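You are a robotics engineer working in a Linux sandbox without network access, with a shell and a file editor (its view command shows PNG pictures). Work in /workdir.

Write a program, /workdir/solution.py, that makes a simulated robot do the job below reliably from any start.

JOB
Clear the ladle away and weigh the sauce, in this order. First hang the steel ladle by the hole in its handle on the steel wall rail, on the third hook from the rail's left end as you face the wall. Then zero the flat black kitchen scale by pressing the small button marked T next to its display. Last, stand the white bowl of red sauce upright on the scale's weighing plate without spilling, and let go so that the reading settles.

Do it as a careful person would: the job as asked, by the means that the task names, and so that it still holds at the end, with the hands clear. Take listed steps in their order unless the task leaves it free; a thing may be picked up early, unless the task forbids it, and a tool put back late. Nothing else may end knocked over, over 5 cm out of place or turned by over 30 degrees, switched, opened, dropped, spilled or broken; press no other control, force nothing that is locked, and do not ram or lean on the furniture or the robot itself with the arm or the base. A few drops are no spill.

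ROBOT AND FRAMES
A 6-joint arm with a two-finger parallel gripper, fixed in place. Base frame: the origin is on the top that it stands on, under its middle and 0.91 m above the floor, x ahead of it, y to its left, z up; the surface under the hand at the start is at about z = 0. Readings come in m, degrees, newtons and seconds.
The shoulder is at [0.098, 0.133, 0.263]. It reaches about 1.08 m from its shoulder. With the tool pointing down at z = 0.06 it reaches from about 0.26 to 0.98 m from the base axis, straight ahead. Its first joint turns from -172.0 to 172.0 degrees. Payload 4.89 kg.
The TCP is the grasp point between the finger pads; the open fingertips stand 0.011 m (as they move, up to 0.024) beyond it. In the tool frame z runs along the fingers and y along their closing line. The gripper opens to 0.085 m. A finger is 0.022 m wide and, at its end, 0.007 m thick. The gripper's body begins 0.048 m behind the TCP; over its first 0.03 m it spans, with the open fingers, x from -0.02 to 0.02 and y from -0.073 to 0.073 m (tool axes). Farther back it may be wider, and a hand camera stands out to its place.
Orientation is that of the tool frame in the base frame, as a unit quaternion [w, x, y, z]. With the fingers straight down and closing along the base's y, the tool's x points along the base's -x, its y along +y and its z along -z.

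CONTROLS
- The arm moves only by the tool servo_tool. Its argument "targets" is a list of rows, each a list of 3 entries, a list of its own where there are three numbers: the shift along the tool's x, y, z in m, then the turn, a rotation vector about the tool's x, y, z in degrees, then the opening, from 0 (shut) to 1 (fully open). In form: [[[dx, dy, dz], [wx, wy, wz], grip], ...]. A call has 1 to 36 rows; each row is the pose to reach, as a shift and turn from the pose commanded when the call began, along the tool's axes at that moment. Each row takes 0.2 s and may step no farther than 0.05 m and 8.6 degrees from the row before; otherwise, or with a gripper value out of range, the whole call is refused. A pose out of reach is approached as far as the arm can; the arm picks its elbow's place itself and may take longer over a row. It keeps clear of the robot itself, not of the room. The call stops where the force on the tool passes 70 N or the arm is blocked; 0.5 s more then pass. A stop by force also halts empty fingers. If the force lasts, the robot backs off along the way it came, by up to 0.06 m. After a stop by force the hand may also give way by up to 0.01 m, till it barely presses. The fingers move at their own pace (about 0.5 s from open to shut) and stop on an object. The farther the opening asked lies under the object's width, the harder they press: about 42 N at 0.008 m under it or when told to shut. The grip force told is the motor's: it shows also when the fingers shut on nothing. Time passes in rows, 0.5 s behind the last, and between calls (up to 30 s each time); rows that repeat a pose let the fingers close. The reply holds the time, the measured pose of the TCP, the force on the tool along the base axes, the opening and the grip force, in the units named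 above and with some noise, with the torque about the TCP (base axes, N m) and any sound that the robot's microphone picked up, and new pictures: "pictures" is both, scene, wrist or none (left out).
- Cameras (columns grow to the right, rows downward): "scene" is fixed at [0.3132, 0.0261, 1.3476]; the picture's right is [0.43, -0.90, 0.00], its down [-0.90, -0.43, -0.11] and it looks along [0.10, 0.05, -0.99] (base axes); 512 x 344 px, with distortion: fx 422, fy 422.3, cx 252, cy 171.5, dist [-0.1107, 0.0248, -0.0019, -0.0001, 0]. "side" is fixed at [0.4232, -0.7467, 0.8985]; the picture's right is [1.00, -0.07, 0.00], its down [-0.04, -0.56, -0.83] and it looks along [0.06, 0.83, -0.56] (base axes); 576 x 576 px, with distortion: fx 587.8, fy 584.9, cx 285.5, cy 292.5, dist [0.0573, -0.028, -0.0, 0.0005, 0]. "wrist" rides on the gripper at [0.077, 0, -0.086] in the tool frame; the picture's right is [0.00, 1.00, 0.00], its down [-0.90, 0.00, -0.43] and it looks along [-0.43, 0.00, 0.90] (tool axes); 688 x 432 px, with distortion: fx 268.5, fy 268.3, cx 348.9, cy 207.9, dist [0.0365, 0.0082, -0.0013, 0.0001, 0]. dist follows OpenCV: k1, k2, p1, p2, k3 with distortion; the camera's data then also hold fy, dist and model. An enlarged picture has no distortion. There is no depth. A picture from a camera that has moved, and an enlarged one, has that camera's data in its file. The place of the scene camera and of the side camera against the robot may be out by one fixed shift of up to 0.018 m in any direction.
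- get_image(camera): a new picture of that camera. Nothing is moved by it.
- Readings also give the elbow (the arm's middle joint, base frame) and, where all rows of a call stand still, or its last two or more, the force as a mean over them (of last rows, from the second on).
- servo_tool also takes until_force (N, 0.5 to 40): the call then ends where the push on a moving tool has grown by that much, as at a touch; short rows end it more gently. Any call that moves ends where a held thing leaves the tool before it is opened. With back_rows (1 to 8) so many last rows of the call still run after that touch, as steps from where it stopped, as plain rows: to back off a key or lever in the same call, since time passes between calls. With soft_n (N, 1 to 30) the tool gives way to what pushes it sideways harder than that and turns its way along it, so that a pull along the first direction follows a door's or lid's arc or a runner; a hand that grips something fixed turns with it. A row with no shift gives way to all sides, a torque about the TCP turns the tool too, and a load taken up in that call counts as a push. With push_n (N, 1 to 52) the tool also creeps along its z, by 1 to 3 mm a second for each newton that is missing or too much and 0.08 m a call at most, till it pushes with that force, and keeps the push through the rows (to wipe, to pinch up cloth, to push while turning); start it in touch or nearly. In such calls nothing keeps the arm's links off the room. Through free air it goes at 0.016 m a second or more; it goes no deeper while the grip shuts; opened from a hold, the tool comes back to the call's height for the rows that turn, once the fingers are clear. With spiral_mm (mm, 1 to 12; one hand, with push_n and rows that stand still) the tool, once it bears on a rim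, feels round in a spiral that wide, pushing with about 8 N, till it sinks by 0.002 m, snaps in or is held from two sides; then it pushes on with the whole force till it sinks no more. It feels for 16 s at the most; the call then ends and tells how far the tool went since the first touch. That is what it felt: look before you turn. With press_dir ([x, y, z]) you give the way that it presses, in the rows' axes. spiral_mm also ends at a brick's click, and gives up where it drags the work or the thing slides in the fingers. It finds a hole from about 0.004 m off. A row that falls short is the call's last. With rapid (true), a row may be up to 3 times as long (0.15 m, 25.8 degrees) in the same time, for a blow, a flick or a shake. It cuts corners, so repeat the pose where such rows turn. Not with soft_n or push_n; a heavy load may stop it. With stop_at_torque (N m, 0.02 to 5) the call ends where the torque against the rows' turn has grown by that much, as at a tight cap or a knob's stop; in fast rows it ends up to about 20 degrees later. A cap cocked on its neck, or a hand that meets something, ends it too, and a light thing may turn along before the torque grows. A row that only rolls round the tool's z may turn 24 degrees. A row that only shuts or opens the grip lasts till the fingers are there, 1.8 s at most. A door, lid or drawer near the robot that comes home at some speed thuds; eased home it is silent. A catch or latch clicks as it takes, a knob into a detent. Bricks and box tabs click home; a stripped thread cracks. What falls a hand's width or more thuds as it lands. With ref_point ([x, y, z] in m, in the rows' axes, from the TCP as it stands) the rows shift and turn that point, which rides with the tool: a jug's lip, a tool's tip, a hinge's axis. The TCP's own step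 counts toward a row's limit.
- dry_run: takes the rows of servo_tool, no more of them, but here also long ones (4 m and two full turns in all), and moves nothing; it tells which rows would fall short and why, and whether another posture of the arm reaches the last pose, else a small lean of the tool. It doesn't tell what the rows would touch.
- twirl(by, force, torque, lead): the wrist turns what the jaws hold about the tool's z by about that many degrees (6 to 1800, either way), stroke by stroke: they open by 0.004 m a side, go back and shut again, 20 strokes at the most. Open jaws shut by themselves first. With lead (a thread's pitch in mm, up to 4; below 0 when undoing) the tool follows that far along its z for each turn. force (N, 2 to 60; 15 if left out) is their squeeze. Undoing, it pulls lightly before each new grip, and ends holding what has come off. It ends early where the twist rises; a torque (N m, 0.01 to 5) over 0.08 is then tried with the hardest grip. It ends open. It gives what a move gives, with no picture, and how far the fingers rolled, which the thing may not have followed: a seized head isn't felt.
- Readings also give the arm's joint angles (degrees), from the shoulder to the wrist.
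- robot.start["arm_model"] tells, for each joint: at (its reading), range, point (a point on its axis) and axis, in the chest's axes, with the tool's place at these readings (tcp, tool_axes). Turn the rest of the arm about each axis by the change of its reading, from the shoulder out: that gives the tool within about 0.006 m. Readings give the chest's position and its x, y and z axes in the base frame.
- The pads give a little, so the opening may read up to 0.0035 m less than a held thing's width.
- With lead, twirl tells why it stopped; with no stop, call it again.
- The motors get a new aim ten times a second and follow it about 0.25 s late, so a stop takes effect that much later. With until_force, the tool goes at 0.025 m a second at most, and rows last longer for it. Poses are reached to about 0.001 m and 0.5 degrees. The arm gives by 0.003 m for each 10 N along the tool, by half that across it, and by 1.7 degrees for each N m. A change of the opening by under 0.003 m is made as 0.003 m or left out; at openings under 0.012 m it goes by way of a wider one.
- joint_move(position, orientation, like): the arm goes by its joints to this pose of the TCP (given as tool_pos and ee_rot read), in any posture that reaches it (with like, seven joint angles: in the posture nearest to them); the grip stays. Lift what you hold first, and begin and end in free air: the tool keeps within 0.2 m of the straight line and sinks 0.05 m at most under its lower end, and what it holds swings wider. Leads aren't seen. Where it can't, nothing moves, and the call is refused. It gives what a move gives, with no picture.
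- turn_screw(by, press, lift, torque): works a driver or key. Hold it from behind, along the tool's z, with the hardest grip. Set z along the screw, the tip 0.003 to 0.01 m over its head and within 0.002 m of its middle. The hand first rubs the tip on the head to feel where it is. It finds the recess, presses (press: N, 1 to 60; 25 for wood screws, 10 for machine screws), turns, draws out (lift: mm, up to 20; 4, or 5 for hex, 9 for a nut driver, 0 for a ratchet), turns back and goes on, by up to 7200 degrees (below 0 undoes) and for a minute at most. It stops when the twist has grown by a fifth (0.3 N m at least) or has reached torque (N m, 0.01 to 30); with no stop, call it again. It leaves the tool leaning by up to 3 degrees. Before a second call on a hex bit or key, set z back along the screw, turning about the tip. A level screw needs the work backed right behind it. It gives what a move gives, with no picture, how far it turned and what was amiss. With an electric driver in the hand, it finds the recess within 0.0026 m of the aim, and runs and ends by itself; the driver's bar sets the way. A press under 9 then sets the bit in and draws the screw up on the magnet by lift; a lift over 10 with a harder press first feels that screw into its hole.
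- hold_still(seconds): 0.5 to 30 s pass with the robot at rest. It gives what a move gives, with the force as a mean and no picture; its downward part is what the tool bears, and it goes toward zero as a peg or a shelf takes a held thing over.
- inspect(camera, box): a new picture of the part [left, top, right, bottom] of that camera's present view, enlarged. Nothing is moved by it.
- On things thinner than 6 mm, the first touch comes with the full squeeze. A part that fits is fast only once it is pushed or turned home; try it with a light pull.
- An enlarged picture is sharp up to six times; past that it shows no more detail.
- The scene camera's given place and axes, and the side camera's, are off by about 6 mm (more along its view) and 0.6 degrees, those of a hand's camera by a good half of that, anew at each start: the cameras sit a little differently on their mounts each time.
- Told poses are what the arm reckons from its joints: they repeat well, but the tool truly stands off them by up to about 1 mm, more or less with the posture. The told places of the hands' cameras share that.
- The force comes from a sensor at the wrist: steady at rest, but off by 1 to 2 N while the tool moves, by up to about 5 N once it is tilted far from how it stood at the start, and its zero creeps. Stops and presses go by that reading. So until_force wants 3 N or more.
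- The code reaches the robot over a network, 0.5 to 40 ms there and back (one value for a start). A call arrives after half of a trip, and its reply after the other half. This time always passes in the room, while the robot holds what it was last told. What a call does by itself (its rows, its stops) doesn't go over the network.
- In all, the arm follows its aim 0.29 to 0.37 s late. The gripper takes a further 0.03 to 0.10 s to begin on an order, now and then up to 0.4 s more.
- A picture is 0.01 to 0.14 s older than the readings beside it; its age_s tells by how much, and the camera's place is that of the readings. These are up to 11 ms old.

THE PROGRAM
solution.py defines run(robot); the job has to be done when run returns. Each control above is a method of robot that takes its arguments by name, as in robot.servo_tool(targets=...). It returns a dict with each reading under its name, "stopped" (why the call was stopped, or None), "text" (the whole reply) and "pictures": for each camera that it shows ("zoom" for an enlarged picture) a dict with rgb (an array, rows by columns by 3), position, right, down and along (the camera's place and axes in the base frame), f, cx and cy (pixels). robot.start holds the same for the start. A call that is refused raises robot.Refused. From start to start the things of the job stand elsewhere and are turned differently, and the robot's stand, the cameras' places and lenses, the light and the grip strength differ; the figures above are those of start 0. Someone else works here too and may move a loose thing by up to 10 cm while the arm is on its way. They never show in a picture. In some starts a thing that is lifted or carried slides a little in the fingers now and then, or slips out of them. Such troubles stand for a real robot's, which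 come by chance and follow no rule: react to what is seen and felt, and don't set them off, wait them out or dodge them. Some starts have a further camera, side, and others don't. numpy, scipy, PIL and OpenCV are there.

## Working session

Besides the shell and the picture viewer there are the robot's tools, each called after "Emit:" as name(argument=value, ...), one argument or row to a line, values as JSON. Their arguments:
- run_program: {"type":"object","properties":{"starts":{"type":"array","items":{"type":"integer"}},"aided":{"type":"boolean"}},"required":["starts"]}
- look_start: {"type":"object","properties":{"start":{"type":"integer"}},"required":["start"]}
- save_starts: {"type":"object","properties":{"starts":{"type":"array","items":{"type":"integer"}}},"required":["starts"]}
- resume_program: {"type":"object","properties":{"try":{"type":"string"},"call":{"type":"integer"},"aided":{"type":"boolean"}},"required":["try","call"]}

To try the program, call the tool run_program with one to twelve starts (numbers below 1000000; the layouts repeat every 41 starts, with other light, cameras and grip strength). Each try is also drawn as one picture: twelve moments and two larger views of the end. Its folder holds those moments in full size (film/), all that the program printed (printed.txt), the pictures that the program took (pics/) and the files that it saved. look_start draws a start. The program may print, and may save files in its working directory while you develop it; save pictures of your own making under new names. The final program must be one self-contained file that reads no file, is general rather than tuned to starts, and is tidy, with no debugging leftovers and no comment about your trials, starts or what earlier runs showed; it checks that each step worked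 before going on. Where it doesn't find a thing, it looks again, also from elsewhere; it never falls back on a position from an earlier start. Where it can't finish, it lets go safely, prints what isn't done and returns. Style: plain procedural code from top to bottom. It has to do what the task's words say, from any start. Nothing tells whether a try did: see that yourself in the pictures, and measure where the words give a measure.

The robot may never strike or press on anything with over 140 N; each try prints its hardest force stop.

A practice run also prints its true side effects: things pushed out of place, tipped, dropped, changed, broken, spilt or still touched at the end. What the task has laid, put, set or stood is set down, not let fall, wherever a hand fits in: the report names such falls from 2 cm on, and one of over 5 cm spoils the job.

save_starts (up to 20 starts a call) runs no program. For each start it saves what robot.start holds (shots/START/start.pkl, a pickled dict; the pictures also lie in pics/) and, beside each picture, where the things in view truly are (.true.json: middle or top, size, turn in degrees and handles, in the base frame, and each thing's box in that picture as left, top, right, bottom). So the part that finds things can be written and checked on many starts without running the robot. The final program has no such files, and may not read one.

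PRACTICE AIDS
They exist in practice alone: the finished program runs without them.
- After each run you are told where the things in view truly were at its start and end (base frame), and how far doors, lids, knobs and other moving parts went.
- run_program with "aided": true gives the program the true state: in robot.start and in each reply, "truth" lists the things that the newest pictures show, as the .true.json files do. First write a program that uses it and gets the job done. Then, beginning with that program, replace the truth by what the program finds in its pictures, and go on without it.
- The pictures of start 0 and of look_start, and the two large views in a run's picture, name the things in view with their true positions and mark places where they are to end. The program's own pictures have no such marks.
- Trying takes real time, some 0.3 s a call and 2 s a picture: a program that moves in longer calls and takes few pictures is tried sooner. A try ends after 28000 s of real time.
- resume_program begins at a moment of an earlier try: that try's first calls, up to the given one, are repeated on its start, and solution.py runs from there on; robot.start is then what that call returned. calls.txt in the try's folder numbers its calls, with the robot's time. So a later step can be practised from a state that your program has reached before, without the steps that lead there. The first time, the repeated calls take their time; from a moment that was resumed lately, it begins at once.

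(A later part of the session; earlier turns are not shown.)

Emit:
run_program(
  starts=[104,149,137,150,106,142,102,144,146,22],
  aided=true,
)

```text
start 104: the program ran to its end; ended at 184 s after 89 calls; force stops 0; side effects: none; picture: runs/037_start104/film.png
truly, at the start (base frame, m): sauce ladle middle [0.551, 0.026, 0.03], turned 22.0 degrees; third utensil rail hook top [0.4, 0.289, 0.515], turned 0.0 degrees; kitchen scale tare button middle [0.854, -0.186, 0.019], slid to -0.0 (shut 0.0, open 0.002); small bowl middle [0.476, -0.173, 0.034], turned -87.0 degrees; kitchen scale pan top [0.799, -0.082, 0.018], turned 0.0 degrees; left wall cupboard door middle [0.65, 0.027, 0.969], turned to 0.0 degrees (shut 0.0, open 108.0)
truly, at the end (base frame, m): sauce ladle middle [0.389, 0.293, 0.42], turned 24.0 degrees; third utensil rail hook top [0.4, 0.289, 0.515], turned 0.0 degrees; kitchen scale tare button middle [0.854, -0.186, 0.019], slid to -0.0 (shut 0.0, open 0.002); small bowl middle [0.8, -0.083, 0.052], turned -87.0 degrees; kitchen scale pan top [0.799, -0.082, 0.018], turned 0.0 degrees; kitchen scale middle [0.799, -0.1, 0.009], turned 0.0 degrees; blender speed dial middle [0.8, 0.115, 0.085], turned to 0.0 degrees (shut 0.0, open 120.0); blender jug middle [0.825, 0.208, 0.253], turned 0.0 degrees; blender lid middle [0.8, 0.208, 0.362], turned 0.0 degrees; blender middle [0.8, 0.208, 0.075], turned 0.0 degrees; stand mixer beater middle [1.11, -0.002, 0.131], turned to 0.0 degrees (shut 0.0, open 180.0); mixer bowl middle [1.128, -0.002, 0.116], turned 0.0 degrees; stand mixer head middle [1.11, 0.079, 0.286], turned to 0.0 degrees (shut 0.0, open 50.0); kitchen unit cupboard drawer middle [0.937,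 -0.025, -0.132], slid to 0.0 (shut 0.0, open 0.475); stand mixer middle [1.11, 0.068, 0.112], turned 0.0 degrees
truly, parts that move: kitchen scale tare button slides from 0 (shut) to 2 (open) mm: -0 at the start, -0 to 2 on the way, -0 at the end; left wall cupboard door turns from 0 (shut) to 108 (open) degrees: 0 at the start, 0 to 0 on the way, 0 at the end; spray bottle trigger turns from 0 (shut) to 20 (open) degrees: -0 at the start, -0 to -0 on the way, -0 at the end; blender speed dial turns from 0 (shut) to 120 (open) degrees: 0 at the start, 0 to 0 on the way, 0 at the end; blender drive turns from 0 (shut) to 180 (open) degrees: -0 at the start, -0 to -0 on the way, -0 at the end; top kitchen unit drawer slides from 0 (shut) to 475 (open) mm: 0 at the start, 0 to 0 on the way, 0 at the end; second kitchen unit drawer slides from 0 (shut) to 475 (open) mm: 0 at the start, 0 to 0 on the way, 0 at the end; kitchen unit cupboard drawer slides from 0 (shut) to 475 (open) mm: 0 at the start, 0 to 0 on the way, 0 at the end
Done: the ladle hangs on the third hook, the scale was zeroed, and the bowl stands on it.

start 149: the program ran to its end; ended at 428 s after 215 calls; force stops 6, the hardest at 121 N; side effects: none; picture: runs/037_start149/film.png
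truly, at the start (base frame, m): sauce ladle middle [0.364, 0.128, 0.03], turned -64.0 degrees; third utensil rail hook top [0.35, 0.289, 0.515], turned 0.0 degrees; kitchen scale tare button middle [0.755, -0.135, 0.019], slid to -0.0 (shut 0.0, open 0.002); small bowl middle [0.431, -0.088, 0.034], turned 84.0 degrees; kitchen scale pan top [0.7, -0.031, 0.018], turned 0.0 degrees
truly, at the end (base frame, m): sauce ladle middle [0.341, 0.292, 0.42], turned 22.0 degrees; third utensil rail hook top [0.35, 0.289, 0.515], turned 0.0 degrees; kitchen scale tare button middle [0.755, -0.135, 0.019], slid to -0.0 (shut 0.0, open 0.002); small bowl middle [0.701, -0.031, 0.052], turned 116.0 degrees; kitchen scale pan top [0.7, -0.031, 0.018], turned 0.0 degrees; blender speed dial middle [0.75, 0.115, 0.085], turned to 0.0 degrees (shut 0.0, open 120.0); kitchen scale middle [0.7, -0.049, 0.009], turned 0.0 degrees; blender jug middle [0.775, 0.208, 0.253], turned 0.0 degrees; blender drive middle [0.75, 0.208, 0.147], turned to 0.0 degrees (shut 0.0, open 180.0); blender lid middle [0.753, 0.208, 0.362], turned 1.0 degrees; blender middle [0.75, 0.208, 0.075], turned 0.0 degrees; stand mixer beater middle [1.06, -0.002, 0.131], turned to 0.0 degrees (shut 0.0, open 180.0); stand mixer head middle [1.06, 0.079, 0.286], turned to 0.0 degrees (shut 0.0, open 50.0); mixer bowl middle [1.078, -0.002, 0.116], turned 0.0 degrees; stand mixer middle [1.06, 0.068, 0.112], turned 0.0 degrees
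truly, parts that move: kitchen scale tare button slides from 0 (shut) to 2 (open) mm: -0 at the start, -0 to 2 on the way, -0 at the end; spray bottle trigger turns from 0 (shut) to 20 (open) degrees: -0 at the start, -0 to -0 on the way, -0 at the end; blender drive turns from 0 (shut) to 180 (open) degrees: -0 at the start, -0 to -0 on the way, 0 at the end; blender speed dial turns from 0 (shut) to 120 (open) degrees: 0 at the start, 0 to 0 on the way, 0 at the end; stand mixer head turns from 0 (shut) to 50 (open) degrees: 0 at the start, 0 to 0 on the way, 0 at the end; stand mixer beater turns from 0 (shut) to 180 (open) degrees: 0 at the start, 0 to 0 on the way, 0 at the end; left wall cupboard door turns from 0 (shut) to 108 (open) degrees: 0 at the start, 0 to 0 on the way, 0 at the end; right wall cupboard door turns from 0 (shut) to 108 (open) degrees: 0 at the start, 0 to 0 on the way, 0 at the end
Done: the ladle hangs on the third hook, the scale was zeroed, and the bowl stands on it.

start 137: the program ran to its end; ended at 189 s after 89 calls; force stops 0; side effects: none; picture: runs/037_start137/film.png
truly, at the start (base frame, m): sauce ladle middle [0.427, 0.088, 0.03], turned 128.0 degrees; third utensil rail hook top [0.4, 0.289, 0.515], turned 0.0 degrees; kitchen scale tare button middle [0.746, -0.186, 0.019], slid to -0.0 (shut 0.0, open 0.002); small bowl middle [0.436, -0.131, 0.034], turned 83.0 degrees; kitchen scale pan top [0.691, -0.082, 0.018], turned 0.0 degrees; left wall cupboard door middle [0.65, 0.027, 0.969], turned to 0.0 degrees (shut 0.0, open 108.0)
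truly, at the end (base frame, m): sauce ladle middle [0.39, 0.295, 0.42], turned 36.0 degrees; third utensil rail hook top [0.4, 0.289, 0.515], turned 0.0 degrees; kitchen scale tare button middle [0.746, -0.186, 0.019], slid to -0.0 (shut 0.0, open 0.002); small bowl middle [0.691, -0.08, 0.052], turned 84.0 degrees; kitchen scale pan top [0.691, -0.082, 0.018], turned 0.0 degrees; kitchen scale middle [0.691, -0.1, 0.009], turned 0.0 degrees; blender speed dial middle [0.8, 0.115, 0.085], turned to 0.0 degrees (shut 0.0, open 120.0); blender jug middle [0.825, 0.208, 0.253], turned 0.0 degrees; blender drive middle [0.8, 0.208, 0.147], turned to -0.0 degrees (shut 0.0, open 180.0); blender lid middle [0.8, 0.208, 0.362], turned 0.0 degrees; blender middle [0.8, 0.208, 0.075], turned 0.0 degrees; stand mixer beater middle [1.11, -0.002, 0.131], turned to 0.0 degrees (shut 0.0, open 180.0); kitchen unit cupboard drawer middle [0.937, -0.025, -0.132], slid to 0.0 (shut 0.0, open 0.475); mixer bowl middle [1.128, -0.002, 0.116], turned 0.0 degrees; stand mixer head middle [1.11, 0.079, 0.286], turned to 0.0 degrees (shut 0.0, open 50.0)
truly, parts that move: kitchen scale tare button slides from 0 (shut) to 2 (open) mm: -0 at the start, -0 to 1.8 on the way, -0 at the end; left wall cupboard door turns from 0 (shut) to 108 (open) degrees: 0 at the start, 0 to 0 on the way, 0 at the end; top kitchen unit drawer slides from 0 (shut) to 475 (open) mm: 0 at the start, 0 to 0 on the way, 0 at the end; blender speed dial turns from 0 (shut) to 120 (open) degrees: 0 at the start, 0 to 0 on the way, 0 at the end; blender drive turns from 0 (shut) to 180 (open) degrees: -0 at the start, -0 to -0 on the way, -0 at the end; second kitchen unit drawer slides from 0 (shut) to 475 (open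) mm: 0 at the start, 0 to 0 on the way, 0 at the end; spray bottle trigger turns from 0 (shut) to 20 (open) degrees: -0 at the start, -0 to -0 on the way, -0 at the end; kitchen unit cupboard drawer slides from 0 (shut) to 475 (open) mm: 0 at the start, 0 to 0 on the way, 0 at the end
Done: the ladle hangs on the third hook, the scale was zeroed, and the bowl stands on it.

start 150: the program ran to its end; ended at 176 s after 84 calls; force stops 0; side effects: none; picture: runs/037_start150/film.png
truly, at the start (base frame, m): sauce ladle middle [0.38, 0.013, 0.03], turned 152.0 degrees; third utensil rail hook top [0.487, -0.008, 0.515], turned -45.0 degrees; kitchen scale tare button middle [0.492, -0.576, 0.019], slid to -0.0 (shut 0.0, open 0.002); small bowl middle [0.282, -0.306, 0.034], turned 56.0 degrees; kitchen scale pan top [0.527, -0.463, 0.018], turned -45.0 degrees
truly, at the end (base frame, m): sauce ladle middle [0.496, -0.014, 0.421], turned 98.0 degrees; third utensil rail hook top [0.487, -0.008, 0.515], turned -45.0 degrees; kitchen scale tare button middle [0.492, -0.576, 0.019], slid to -0.0 (shut 0.0, open 0.002); small bowl middle [0.53, -0.462, 0.052], turned 17.0 degrees; kitchen scale pan top [0.527, -0.463, 0.018], turned -45.0 degrees; blender speed dial middle [0.647, -0.413, 0.085], turned to 0.0 degrees (shut 0.0, open 120.0); blender jug middle [0.73, -0.366, 0.253], turned -45.0 degrees; blender drive middle [0.713, -0.348, 0.147], turned to -0.0 degrees (shut 0.0, open 180.0); kitchen scale middle [0.514, -0.476, 0.009], turned -45.0 degrees; blender lid middle [0.713, -0.348, 0.362], turned -45.0 degrees; blender middle [0.713, -0.348, 0.075], turned -45.0 degrees; stand mixer head middle [0.84, -0.658, 0.286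], turned to 0.0 degrees (shut 0.0, open 50.0); stand mixer beater middle [0.784, -0.716, 0.131], turned to 0.0 degrees (shut 0.0, open 180.0); mixer bowl middle [0.796, -0.729, 0.116], turned -45.0 degrees; kitchen unit cupboard drawer middle [0.644, -0.609, -0.132], slid to 0.0 (shut 0.0, open 0.475); stand mixer middle [0.833, -0.666, 0.112], turned -45.0 degrees
truly, parts that move: kitchen scale tare button slides from 0 (shut) to 2 (open) mm: -0 at the start, -0 to 1.8 on the way, -0 at the end; spray bottle trigger turns from 0 (shut) to 20 (open) degrees: -0 at the start, -0 to -0 on the way, -0 at the end; top kitchen unit drawer slides from 0 (shut) to 475 (open) mm: 0 at the start, 0 to 0 on the way, 0 at the end; blender drive turns from 0 (shut) to 180 (open) degrees: -0 at the start, -0 to -0 on the way, -0 at the end; blender speed dial turns from 0 (shut) to 120 (open) degrees: 0 at the start, 0 to 0 on the way, 0 at the end; stand mixer beater turns from 0 (shut) to 180 (open) degrees: 0 at the start, 0 to 0 on the way, 0 at the end; stand mixer head turns from 0 (shut) to 50 (open) degrees: 0 at the start, 0 to 0 on the way, 0 at the end; kitchen unit cupboard drawer slides from 0 (shut) to 475 (open) mm: 0 at the start, 0 to 0 on the way, 0 at the end
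Done: the ladle hangs on the third hook, the scale was zeroed, and the bowl stands on it.

start 106: the program ran to its end; ended at 276 s after 135 calls; force stops 0; side effects: none; picture: runs/037_start106/film.png
truly, at the start (base frame, m): sauce ladle middle [0.455, 0.235, 0.03], turned -7.0 degrees; third utensil rail hook top [0.4, 0.339, 0.515], turned 0.0 degrees; kitchen scale tare button middle [0.805, -0.088, 0.019], slid to -0.0 (shut 0.0, open 0.002); small bowl middle [0.471, -0.111, 0.034], turned 112.0 degrees; kitchen scale pan top [0.75, 0.016, 0.018], turned 0.0 degrees
truly, at the end (base frame, m): sauce ladle middle [0.39, 0.347, 0.42], turned 42.0 degrees; third utensil rail hook top [0.4, 0.339, 0.515], turned 0.0 degrees; kitchen scale tare button middle [0.805, -0.088, 0.019], slid to -0.0 (shut 0.0, open 0.002); small bowl middle [0.753, 0.018, 0.052], turned 113.0 degrees; kitchen scale pan top [0.75, 0.016, 0.018], turned 0.0 degrees; blender speed dial middle [0.8, 0.165, 0.085], turned to 0.0 degrees (shut 0.0, open 120.0); kitchen scale middle [0.75, -0.002, 0.009], turned 0.0 degrees; blender jug middle [0.825, 0.258, 0.253], turned 0.0 degrees; blender drive middle [0.8, 0.258, 0.147], turned to -0.0 degrees (shut 0.0, open 180.0); blender lid middle [0.8, 0.258, 0.362], turned 0.0 degrees; blender middle [0.8, 0.258, 0.075], turned 0.0 degrees; stand mixer beater middle [1.11, 0.048, 0.131], turned to 0.0 degrees (shut 0.0, open 180.0); stand mixer head middle [1.11, 0.129, 0.286], turned to 0.0 degrees (shut 0.0, open 50.0); mixer bowl middle [1.128, 0.048, 0.116], turned 0.0 degrees; stand mixer middle [1.11, 0.118, 0.112], turned 0.0 degrees; kitchen unit cupboard drawer middle [0.937, 0.025, -0.132], slid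 to 0.0 (shut 0.0, open 0.475)
truly, parts that move: kitchen scale tare button slides from 0 (shut) to 2 (open) mm: -0 at the start, -0 to 1.8 on the way, -0 at the end; blender drive turns from 0 (shut) to 180 (open) degrees: -0 at the start, -0 to -0 on the way, -0 at the end; blender speed dial turns from 0 (shut) to 120 (open) degrees: 0 at the start, 0 to 0 on the way, 0 at the end; top kitchen unit drawer slides from 0 (shut) to 475 (open) mm: 0 at the start, 0 to 0 on the way, 0 at the end; second kitchen unit drawer slides from 0 (shut) to 475 (open) mm: 0 at the start, 0 to 0 on the way, 0 at the end; spray bottle trigger turns from 0 (shut) to 20 (open) degrees: -0 at the start, -0 to -0 on the way, -0 at the end; stand mixer beater turns from 0 (shut) to 180 (open) degrees: 0 at the start, 0 to 0 on the way, 0 at the end; stand mixer head turns from 0 (shut) to 50 (open) degrees: 0 at the start, 0 to 0 on the way, 0 at the end
Done: the ladle hangs on the third hook, the scale was zeroed, and the bowl stands on it.

start 142: the program ran to its end; ended at 181 s after 89 calls; force stops 0; side effects: none; picture: runs/037_start142/film.png
truly, at the start (base frame, m): sauce ladle middle [0.522, -0.089, 0.03], turned 73.0 degrees; third utensil rail hook top [0.4, 0.289, 0.515], turned 0.0 degrees; kitchen scale tare button middle [0.758, -0.186, 0.019], slid to -0.0 (shut 0.0, open 0.002); small bowl middle [0.356, -0.209, 0.034], turned -80.0 degrees; kitchen scale pan top [0.703, -0.082, 0.018], turned 0.0 degrees
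truly, at the end (base frame, m): sauce ladle middle [0.39, 0.295, 0.42], turned 36.0 degrees; third utensil rail hook top [0.4, 0.289, 0.515], turned 0.0 degrees; kitchen scale tare button middle [0.758, -0.186, 0.019], slid to -0.0 (shut 0.0, open 0.002); small bowl middle [0.707, -0.08, 0.052], turned -80.0 degrees; kitchen scale pan top [0.703, -0.082, 0.018], turned 0.0 degrees; kitchen scale middle [0.703, -0.1, 0.009], turned 0.0 degrees; blender speed dial middle [0.8, 0.115, 0.085], turned to 0.0 degrees (shut 0.0, open 120.0); blender jug middle [0.825, 0.208, 0.253], turned 0.0 degrees; blender drive middle [0.8, 0.208, 0.147], turned to -0.0 degrees (shut 0.0, open 180.0); blender lid middle [0.8, 0.208, 0.362], turned 0.0 degrees; blender middle [0.8, 0.208, 0.075], turned 0.0 degrees; stand mixer beater middle [1.11, -0.002, 0.131], turned to 0.0 degrees (shut 0.0, open 180.0); mixer bowl middle [1.128, -0.002, 0.116], turned 0.0 degrees; kitchen unit cupboard drawer middle [0.937, -0.025, -0.132], slid to 0.0 (shut 0.0, open 0.475); stand mixer head middle [1.11, 0.079, 0.286], turned to 0.0 degrees (shut 0.0, open 50.0)
truly, parts that move: kitchen scale tare button slides from 0 (shut) to 2 (open) mm: -0 at the start, -0 to 1.8 on the way, -0 at the end; blender speed dial turns from 0 (shut) to 120 (open) degrees: 0 at the start, 0 to 0 on the way, 0 at the end; top kitchen unit drawer slides from 0 (shut) to 475 (open) mm: 0 at the start, 0 to 0 on the way, 0 at the end; blender drive turns from 0 (shut) to 180 (open) degrees: -0 at the start, -0 to -0 on the way, -0 at the end; second kitchen unit drawer slides from 0 (shut) to 475 (open) mm: 0 at the start, 0 to 0 on the way, 0 at the end; kitchen unit cupboard drawer slides from 0 (shut) to 475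 (open) mm: 0 at the start, 0 to 0 on the way, 0 at the end; stand mixer beater turns from 0 (shut) to 180 (open) degrees: 0 at the start, 0 to 0 on the way, 0 at the end; stand mixer head turns from 0 (shut) to 50 (open) degrees: 0 at the start, 0 to 0 on the way, 0 at the end
Done: the ladle hangs on the third hook, the scale was zeroed, and the bowl stands on it.

start 102: the program ran to its end; ended at 229 s after 122 calls; force stops 0; side effects: none; picture: runs/037_start102/film.png
truly, at the start (base frame, m): sauce ladle middle [0.525, 0.183, 0.03], turned 18.0 degrees; third utensil rail hook top [0.4, 0.339, 0.515], turned 0.0 degrees; kitchen scale tare button middle [0.753, -0.136, 0.019], slid to -0.0 (shut 0.0, open 0.002); small bowl middle [0.365, -0.055, 0.034], turned -79.0 degrees; kitchen scale pan top [0.698, -0.032, 0.018], turned 0.0 degrees
truly, at the end (base frame, m): sauce ladle middle [0.41, 0.342, 0.421], turned 141.0 degrees; third utensil rail hook top [0.4, 0.339, 0.515], turned 0.0 degrees; kitchen scale tare button middle [0.753, -0.136, 0.019], slid to -0.0 (shut 0.0, open 0.002); small bowl middle [0.699, -0.029, 0.052], turned -75.0 degrees; kitchen scale pan top [0.698, -0.032, 0.018], turned 0.0 degrees; kitchen scale middle [0.698, -0.05, 0.009], turned 0.0 degrees; blender speed dial middle [0.8, 0.165, 0.085], turned to 0.0 degrees (shut 0.0, open 120.0); blender jug middle [0.825, 0.258, 0.253], turned 0.0 degrees; blender drive middle [0.8, 0.258, 0.147], turned to -0.0 degrees (shut 0.0, open 180.0); blender middle [0.8, 0.258, 0.075], turned 0.0 degrees; blender lid middle [0.8, 0.258, 0.362], turned 0.0 degrees; stand mixer beater middle [1.11, 0.048, 0.131], turned to 0.0 degrees (shut 0.0, open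 180.0); mixer bowl middle [1.128, 0.048, 0.116], turned 0.0 degrees; stand mixer head middle [1.11, 0.129, 0.286], turned to 0.0 degrees (shut 0.0, open 50.0)
truly, parts that move: kitchen scale tare button slides from 0 (shut) to 2 (open) mm: -0 at the start, -0 to 1.6 on the way, -0 at the end; blender drive turns from 0 (shut) to 180 (open) degrees: -0 at the start, -0 to -0 on the way, -0 at the end; blender speed dial turns from 0 (shut) to 120 (open) degrees: 0 at the start, 0 to 0 on the way, 0 at the end; top kitchen unit drawer slides from 0 (shut) to 475 (open) mm: 0 at the start, 0 to 0 on the way, 0 at the end; stand mixer beater turns from 0 (shut) to 180 (open) degrees: 0 at the start, 0 to 0 on the way, 0 at the end; stand mixer head turns from 0 (shut) to 50 (open) degrees: 0 at the start, 0 to 0 on the way, 0 at the end
Done: the ladle hangs on the third hook, the scale was zeroed, and the bowl stands on it.

start 144: the program ran to its end; ended at 269 s after 134 calls; force stops 0; side effects: none; picture: runs/037_start144/film.png
truly, at the start (base frame, m): sauce ladle middle [0.376, 0.098, 0.03], turned -171.0 degrees; third utensil rail hook top [0.4, 0.289, 0.515], turned 0.0 degrees; kitchen scale tare button middle [0.706, -0.186, 0.019], slid to -0.0 (shut 0.0, open 0.002); small bowl middle [0.402, -0.179, 0.034], turned 157.0 degrees; kitchen scale pan top [0.651, -0.082, 0.018], turned 0.0 degrees; left wall cupboard door middle [0.65, 0.027, 0.969], turned to 0.0 degrees (shut 0.0, open 108.0)
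truly, at the end (base frame, m): sauce ladle middle [0.389, 0.293, 0.42], turned 25.0 degrees; third utensil rail hook top [0.4, 0.289, 0.515], turned 0.0 degrees; kitchen scale tare button middle [0.706, -0.186, 0.019], slid to -0.0 (shut 0.0, open 0.002); small bowl middle [0.653, -0.08, 0.052], turned 158.0 degrees; kitchen scale pan top [0.651, -0.082, 0.018], turned 0.0 degrees; kitchen scale middle [0.651, -0.1, 0.009], turned 0.0 degrees; blender speed dial middle [0.8, 0.115, 0.085], turned to 0.0 degrees (shut 0.0, open 120.0); blender jug middle [0.825, 0.208, 0.253], turned 0.0 degrees; blender lid middle [0.8, 0.208, 0.362], turned 0.0 degrees; blender middle [0.8, 0.208, 0.075], turned 0.0 degrees
truly, parts that move: kitchen scale tare button slides from 0 (shut) to 2 (open) mm: -0 at the start, -0 to 1.7 on the way, -0 at the end; left wall cupboard door turns from 0 (shut) to 108 (open) degrees: 0 at the start, 0 to 0 on the way, 0 at the end; top kitchen unit drawer slides from 0 (shut) to 475 (open) mm: 0 at the start, 0 to 0 on the way, 0 at the end; blender speed dial turns from 0 (shut) to 120 (open) degrees: 0 at the start, 0 to 0 on the way, 0 at the end; blender drive turns from 0 (shut) to 180 (open) degrees: -0 at the start, -0 to -0 on the way, -0 at the end; second kitchen unit drawer slides from 0 (shut) to 475 (open) mm: 0 at the start, 0 to 0 on the way, 0 at the end; kitchen unit cupboard drawer slides from 0 (shut) to 475 (open) mm: 0 at the start, 0 to 0 on the way, 0 at the end; stand mixer head turns from 0 (shut) to 50 (open) degrees: 0 at the start, 0 to 0 on the way, 0 at the end
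Done: the ladle hangs on the third hook, the scale was zeroed, and the bowl stands on it.

start 146: the program ran to its end; ended at 284 s after 131 calls; force stops 0; side effects: none; picture: runs/037_start146/film.png
truly, at the start (base frame, m): sauce ladle middle [0.595, -0.026, 0.03], turned -93.0 degrees; third utensil rail hook top [0.35, 0.339, 0.515], turned 0.0 degrees; kitchen scale tare button middle [0.853, -0.136, 0.019], slid to -0.0 (shut 0.0, open 0.002); small bowl middle [0.389, -0.093, 0.034], turned -63.0 degrees; kitchen scale pan top [0.798, -0.032, 0.018], turned 0.0 degrees; spray bottle trigger middle [0.042, 0.288, 0.225], turned to -0.0 degrees (shut 0.0, open 20.0)
truly, at the end (base frame, m): sauce ladle middle [0.359, 0.344, 0.42], turned 137.0 degrees; third utensil rail hook top [0.35, 0.339, 0.515], turned 0.0 degrees; kitchen scale tare button middle [0.853, -0.136, 0.019], slid to -0.0 (shut 0.0, open 0.002); small bowl middle [0.796, -0.028, 0.052], turned -66.0 degrees; kitchen scale pan top [0.798, -0.032, 0.018], turned 0.0 degrees; kitchen scale middle [0.798, -0.05, 0.009], turned 0.0 degrees; blender speed dial middle [0.75, 0.165, 0.085], turned to 0.0 degrees (shut 0.0, open 120.0); blender jug middle [0.775, 0.258, 0.253], turned 0.0 degrees; blender middle [0.75, 0.258, 0.075], turned 0.0 degrees; blender lid middle [0.75, 0.258, 0.362], turned 0.0 degrees; stand mixer beater middle [1.06, 0.048, 0.131], turned to 0.0 degrees (shut 0.0, open 180.0); mixer bowl middle [1.078, 0.048, 0.116], turned 0.0 degrees; stand mixer head middle [1.06, 0.129, 0.286], turned to 0.0 degrees (shut 0.0, open 50.0); kitchen unit cupboard drawer middle [0.887, 0.025, -0.132], slid to 0.0 (shut 0.0, open 0.475); stand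 mixer middle [1.06, 0.118, 0.112], turned 0.0 degrees
truly, parts that move: kitchen scale tare button slides from 0 (shut) to 2 (open) mm: -0 at the start, -0 to 1.6 on the way, -0 at the end; spray bottle trigger turns from 0 (shut) to 20 (open) degrees: -0 at the start, -0 to -0 on the way, -0 at the end; left wall cupboard door turns from 0 (shut) to 108 (open) degrees: 0 at the start, 0 to 0 on the way, 0 at the end; blender speed dial turns from 0 (shut) to 120 (open) degrees: 0 at the start, 0 to 0 on the way, 0 at the end; blender drive turns from 0 (shut) to 180 (open) degrees: -0 at the start, -0 to -0 on the way, -0 at the end; kitchen unit cupboard drawer slides from 0 (shut) to 475 (open) mm: 0 at the start, 0 to 0 on the way, 0 at the end; top kitchen unit drawer slides from 0 (shut) to 475 (open) mm: 0 at the start, 0 to 0 on the way, 0 at the end; second kitchen unit drawer slides from 0 (shut) to 475 (open) mm: 0 at the start, 0 to 0 on the way, 0 at the end
Done: the ladle hangs on the third hook, the scale was zeroed, and the bowl stands on it.

start 22: the program ran to its end; ended at 185 s after 88 calls; force stops 0; side effects: none; picture: runs/037_start22/film.png
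truly, at the start (base frame, m): sauce ladle middle [0.551, 0.026, 0.03], turned 22.0 degrees; third utensil rail hook top [0.4, 0.289, 0.515], turned 0.0 degrees; kitchen scale tare button middle [0.854, -0.186, 0.019], slid to -0.0 (shut 0.0, open 0.002); small bowl middle [0.476, -0.173, 0.034], turned -87.0 degrees; kitchen scale pan top [0.799, -0.082, 0.018], turned 0.0 degrees; left wall cupboard door middle [0.65, 0.027, 0.969], turned to 0.0 degrees (shut 0.0, open 108.0)
truly, at the end (base frame, m): sauce ladle middle [0.389, 0.294, 0.42], turned 30.0 degrees; third utensil rail hook top [0.4, 0.289, 0.515], turned 0.0 degrees; kitchen scale tare button middle [0.854, -0.186, 0.019], slid to -0.0 (shut 0.0, open 0.002); small bowl middle [0.799, -0.082, 0.052], turned -87.0 degrees; kitchen scale pan top [0.799, -0.082, 0.018], turned 0.0 degrees; kitchen scale middle [0.799, -0.1, 0.009], turned 0.0 degrees; blender speed dial middle [0.8, 0.115, 0.085], turned to 0.0 degrees (shut 0.0, open 120.0); blender jug middle [0.825, 0.208, 0.253], turned 0.0 degrees; blender drive middle [0.8, 0.208, 0.147], turned to -0.0 degrees (shut 0.0, open 180.0); blender lid middle [0.8, 0.208, 0.362], turned 0.0 degrees; blender middle [0.8, 0.208, 0.075], turned 0.0 degrees; stand mixer beater middle [1.11, -0.002, 0.131], turned to 0.0 degrees (shut 0.0, open 180.0); mixer bowl middle [1.128, -0.002, 0.116], turned 0.0 degrees; stand mixer head middle [1.11, 0.079, 0.286], turned to 0.0 degrees (shut 0.0, open 50.0); kitchen unit cupboard drawer middle [0.937, -0.025, -0.132], slid to 0.0 (shut 0.0, open 0.475); stand mixer middle [1.11, 0.068, 0.112], turned 0.0 degrees
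truly, parts that move: kitchen scale tare button slides from 0 (shut) to 2 (open) mm: -0 at the start, -0 to 1.6 on the way, -0 at the end; left wall cupboard door turns from 0 (shut) to 108 (open) degrees: 0 at the start, 0 to 0 on the way, 0 at the end; top kitchen unit drawer slides from 0 (shut) to 475 (open) mm: 0 at the start, 0 to 0 on the way, 0 at the end; blender speed dial turns from 0 (shut) to 120 (open) degrees: 0 at the start, 0 to 0 on the way, 0 at the end; blender drive turns from 0 (shut) to 180 (open) degrees: -0 at the start, -0 to -0 on the way, -0 at the end; second kitchen unit drawer slides from 0 (shut) to 475 (open) mm: 0 at the start, 0 to 0 on the way, 0 at the end; kitchen unit cupboard drawer slides from 0 (shut) to 475 (open) mm: 0 at the start, 0 to 0 on the way, 0 at the end; stand mixer beater turns from 0 (shut) to 180 (open) degrees: 0 at the start, 0 to 0 on the way, 0 at the end
Done: the ladle hangs on the third hook, the scale was zeroed, and the bowl stands on it.
```

```bash
cd /workdir; cat src/dbg.py; cat ls.sh; sh ls.sh 037; grep -n -i "stop\|force" runs/037_start149/calls.txt | head -30
```

```text
# ======== development wrapper ========
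import pickle as _pk, time as _tm
_run = run
_DROPS = []
import builtins as _b
_log = open('log.txt', 'w', buffering=1)
def dlog(*a): _b.print(*a, file=_log)
def print(*a): _b.print(*a); dlog(*a)
class _Spy:
    def __init__(s, r): s.r = r; s.start = r.start; s.Refused = r.Refused; s.n = 0
    def __getattr__(s, name):
        def f(**k):
            if name == 'hold_still' and _DROPS and len(S.load) > 1 and pose()[0][2] > 0.4:
                _DROPS[0] -= 1
                if _DROPS[0] <= 0:
                    _DROPS.pop(0); dlog('FORCED DROP')
                    s.r.servo_tool(targets=[[[0, 0, 0], [0, 0, 0], 0.45]] * 2); s.r.servo_tool(targets=[[[0, 0, -0.14], [0, 0, 0], 0.45]] * 3, rapid=True); s.r.servo_tool(targets=[[[0, 0, 0], [0, 0, 0], 0]] * 3)
            try: out = getattr(s.r, name)(**k)
            except s.r.Refused as e:
                dlog('  REFUSED', name, e); raise
            if name in ('get_image', 'inspect'):
                s.n += 1
                import inspect as _i
                who = '>'.join(fr.function for fr in _i.stack()[1:5][::-1] if fr.function not in ('run', 'picture','<module>','_run_code','<listcomp>'))
                pic = list(out['pictures'].values())[0]
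                d = dict(pic); d['rgb'] = cv2.imencode('.png', pic['rgb'])[1]
                _pk.dump(dict(pic=d, r={a: b for a, b in S.reply.items() if a != 'pictures'}, truth=out.get('truth'), who=who,
                              S={a: b for a, b in vars(S).items() if a not in ('robot', 'reply', 'random', 'overviews')}), open('v%02d.pkl' % s.n, 'wb'))
                dlog('  pic', s.n, who)
            else:
                dlog('  %s t=%.0f' % (name[:5], out['time']), np.round(np.array(out['tool_pos']) @ getattr(S,'axes',np.eye(3)), 3), np.round(out['joint angles']).astype(int), 'w', out['width'], 'F', out['force'], (out['stopped'] or '')[:110], [l for l in out['text'].split('\n') if l.startswith('heard')] or '')
            return out
        return f
def run(robot):
    np.set_printoptions(precision=4, suppress=True, linewidth=200)
    _run(_Spy(robot))
for f in runs/$1*/log.txt; do echo "== $f $(grep -c '^  pic' $f) pics, $(grep -c '^grip room' $f) grips, $(grep -c '^route' $f) routes"; grep "^  \(servo\|joint\).*\(stopped\|limit\|blocked\|short\)\|REFUSED" $f | grep -v "changed by as much" | cut -c1-170; done
== runs/037_start102/log.txt 22 pics, 6 grips, 1 routes
  servo t=61 [0.446 0.208 0.233] [ -8  -4   0 132 119  58   8] w 0.0 F [0.1, -0.2, 0.5] stopped in row 9: the held thing left the tool; the commanded pose is now the meas
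  servo t=84 [0.394 0.27  0.078] [ 22  18   0 138 160  92  27] w 0.0 F [-0.1, -0.5, 0.2] stopped in row 7: the held thing left the tool; the commanded pose is now the mea
  servo t=101 [0.39  0.268 0.077] [ 22  17   0 139 161  91  14] w 0.0 F [0.3, -0.6, 0.2] stopped in row 7: the held thing left the tool; the commanded pose is now the mea
  servo t=118 [0.378 0.266 0.068] [ 22  18   0 141 165  91   6] w 0.0 F [0.4, -0.2, 0.0] stopped in row 6: the held thing left the tool; the commanded pose is now the mea
== runs/037_start104/log.txt 16 pics, 2 grips, 1 routes
== runs/037_start106/log.txt 25 pics, 5 grips, 1 routes
  servo t=69 [0.397 0.249 0.491] [-20 -26   0 117  59  27  40] w 0.0 F [3.1, 2.2, -0.2] stopped in row 1: the held thing left the tool; the commanded pose is now the meas
  servo t=114 [0.358 0.322 0.08 ] [ 21  18   0 141 164  76 -70] w 0.0 F [0.8, 1.7, -1.2] stopped in row 5: the held thing left the tool; the commanded pose is now the mea
== runs/037_start137/log.txt 16 pics, 2 grips, 1 routes
== runs/037_start142/log.txt 16 pics, 2 grips, 1 routes
== runs/037_start144/log.txt 23 pics, 5 grips, 1 routes
  servo t=55 [0.424 0.097 0.13 ] [ -2  11   0 127 118  95 167] w 0.0 F [-1.2, -0.8, -1.4] stopped in row 5: the held thing left the tool; the commanded pose is now the me
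  servo t=77 [0.423 0.141 0.079] [  5  19   0 127 127  95 167] w 0.0 F [-1.1, -0.6, -1.8] stopped in row 7: the held thing left the tool; the commanded pose is now the me
  servo t=106 [0.43  0.143 0.129] [  3  34   0  99 -58 -91  -6] w 0.0 F [-1.2, -1.1, -1.0] stopped in row 5: the held thing left the tool; the commanded pose is now the m
== runs/037_start146/log.txt 25 pics, 5 grips, 1 routes
  servo t=43 [0.483 0.063 0.085] [  5  26   0 119 124 116  66] w 0.0 F [0.2, -0.8, 0.3] stopped in row 8: the held thing left the tool; the commanded pose is now the meas
  servo t=61 [0.49  0.046 0.079] [ -1  22   0 135 162 110  75] w 0.0 F [0.3, -0.7, -1.1] stopped in row 7: the held thing left the tool; the commanded pose is now the mea
  servo t=83 [0.522 0.06  0.079] [  1  24   0 129 157 110  79] w 0.0 F [-0.3, -1.4, 0.0] stopped in row 7: the held thing left the tool; the commanded pose is now the mea
  servo t=119 [0.389 0.199 0.393] [-35 -20   0 130  41  26  22] w 0.0 F [-0.8, 2.0, -1.1] stopped in row 13: the held thing left the tool; the commanded pose is now the m
== runs/037_start149/log.txt 34 pics, 4 grips, 1 routes
  servo t=133 [0.373 0.228 0.439] [ -27    9    0  131  249  -29 -131] w 0.0192 F [-14.1, 5.4, 9.0] stopped in row 7: the force on the tool passed its limit at 70 N (the 
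  servo t=137 [0.375 0.216 0.449] [ -28    7    0  128  248  -31 -127] w 0.0208 F [-16.2, 4.8, 14.1] stopped in row 4: the force on the tool passed its limit at 121 N (th
  servo t=141 [0.373 0.211 0.458] [ -30    6    0  130  245  -31 -126] w 0.0236 F [-18.7, 6.5, 15.1] stopped in row 4: the force on the tool passed its limit at 82 N (the
  servo t=145 [0.371 0.21  0.457] [ -29    7    0  129  244  -33 -122] w 0.0236 F [-19.0, 6.7, 16.0] stopped in row 4: the force on the tool passed its limit at 112 N (th
  servo t=149 [0.369 0.211 0.453] [ -27    9    0  127  244  -35 -120] w 0.0228 F [-17.3, 6.3, 13.6] stopped in row 4: the force on the tool passed its limit at 105 N (th
  servo t=152 [0.371 0.217 0.463] [ -25   10    0  125  240  -36 -122] w 0.0208 F [-17.2, 4.0, 15.3] stopped in row 4: the force on the tool passed its limit at 81 N (the
  servo t=170 [0.409 0.106 0.08 ] [   2   18    0  130   -8  -98 -137] w 0.0 F [-1.3, -0.3, -0.5] stopped in row 9: the held thing left the tool; the commanded pose is no
  servo t=233 [0.354 0.204 0.483] [ -30    2    0  126  241  -37 -149] w 0.0 F [-0.7, 4.7, 10.2] stopped in row 1: the held thing left the tool; the commanded pose is now
== runs/037_start150/log.txt 16 pics, 2 grips, 1 routes
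== runs/037_start22/log.txt 16 pics, 2 grips, 1 routes
```

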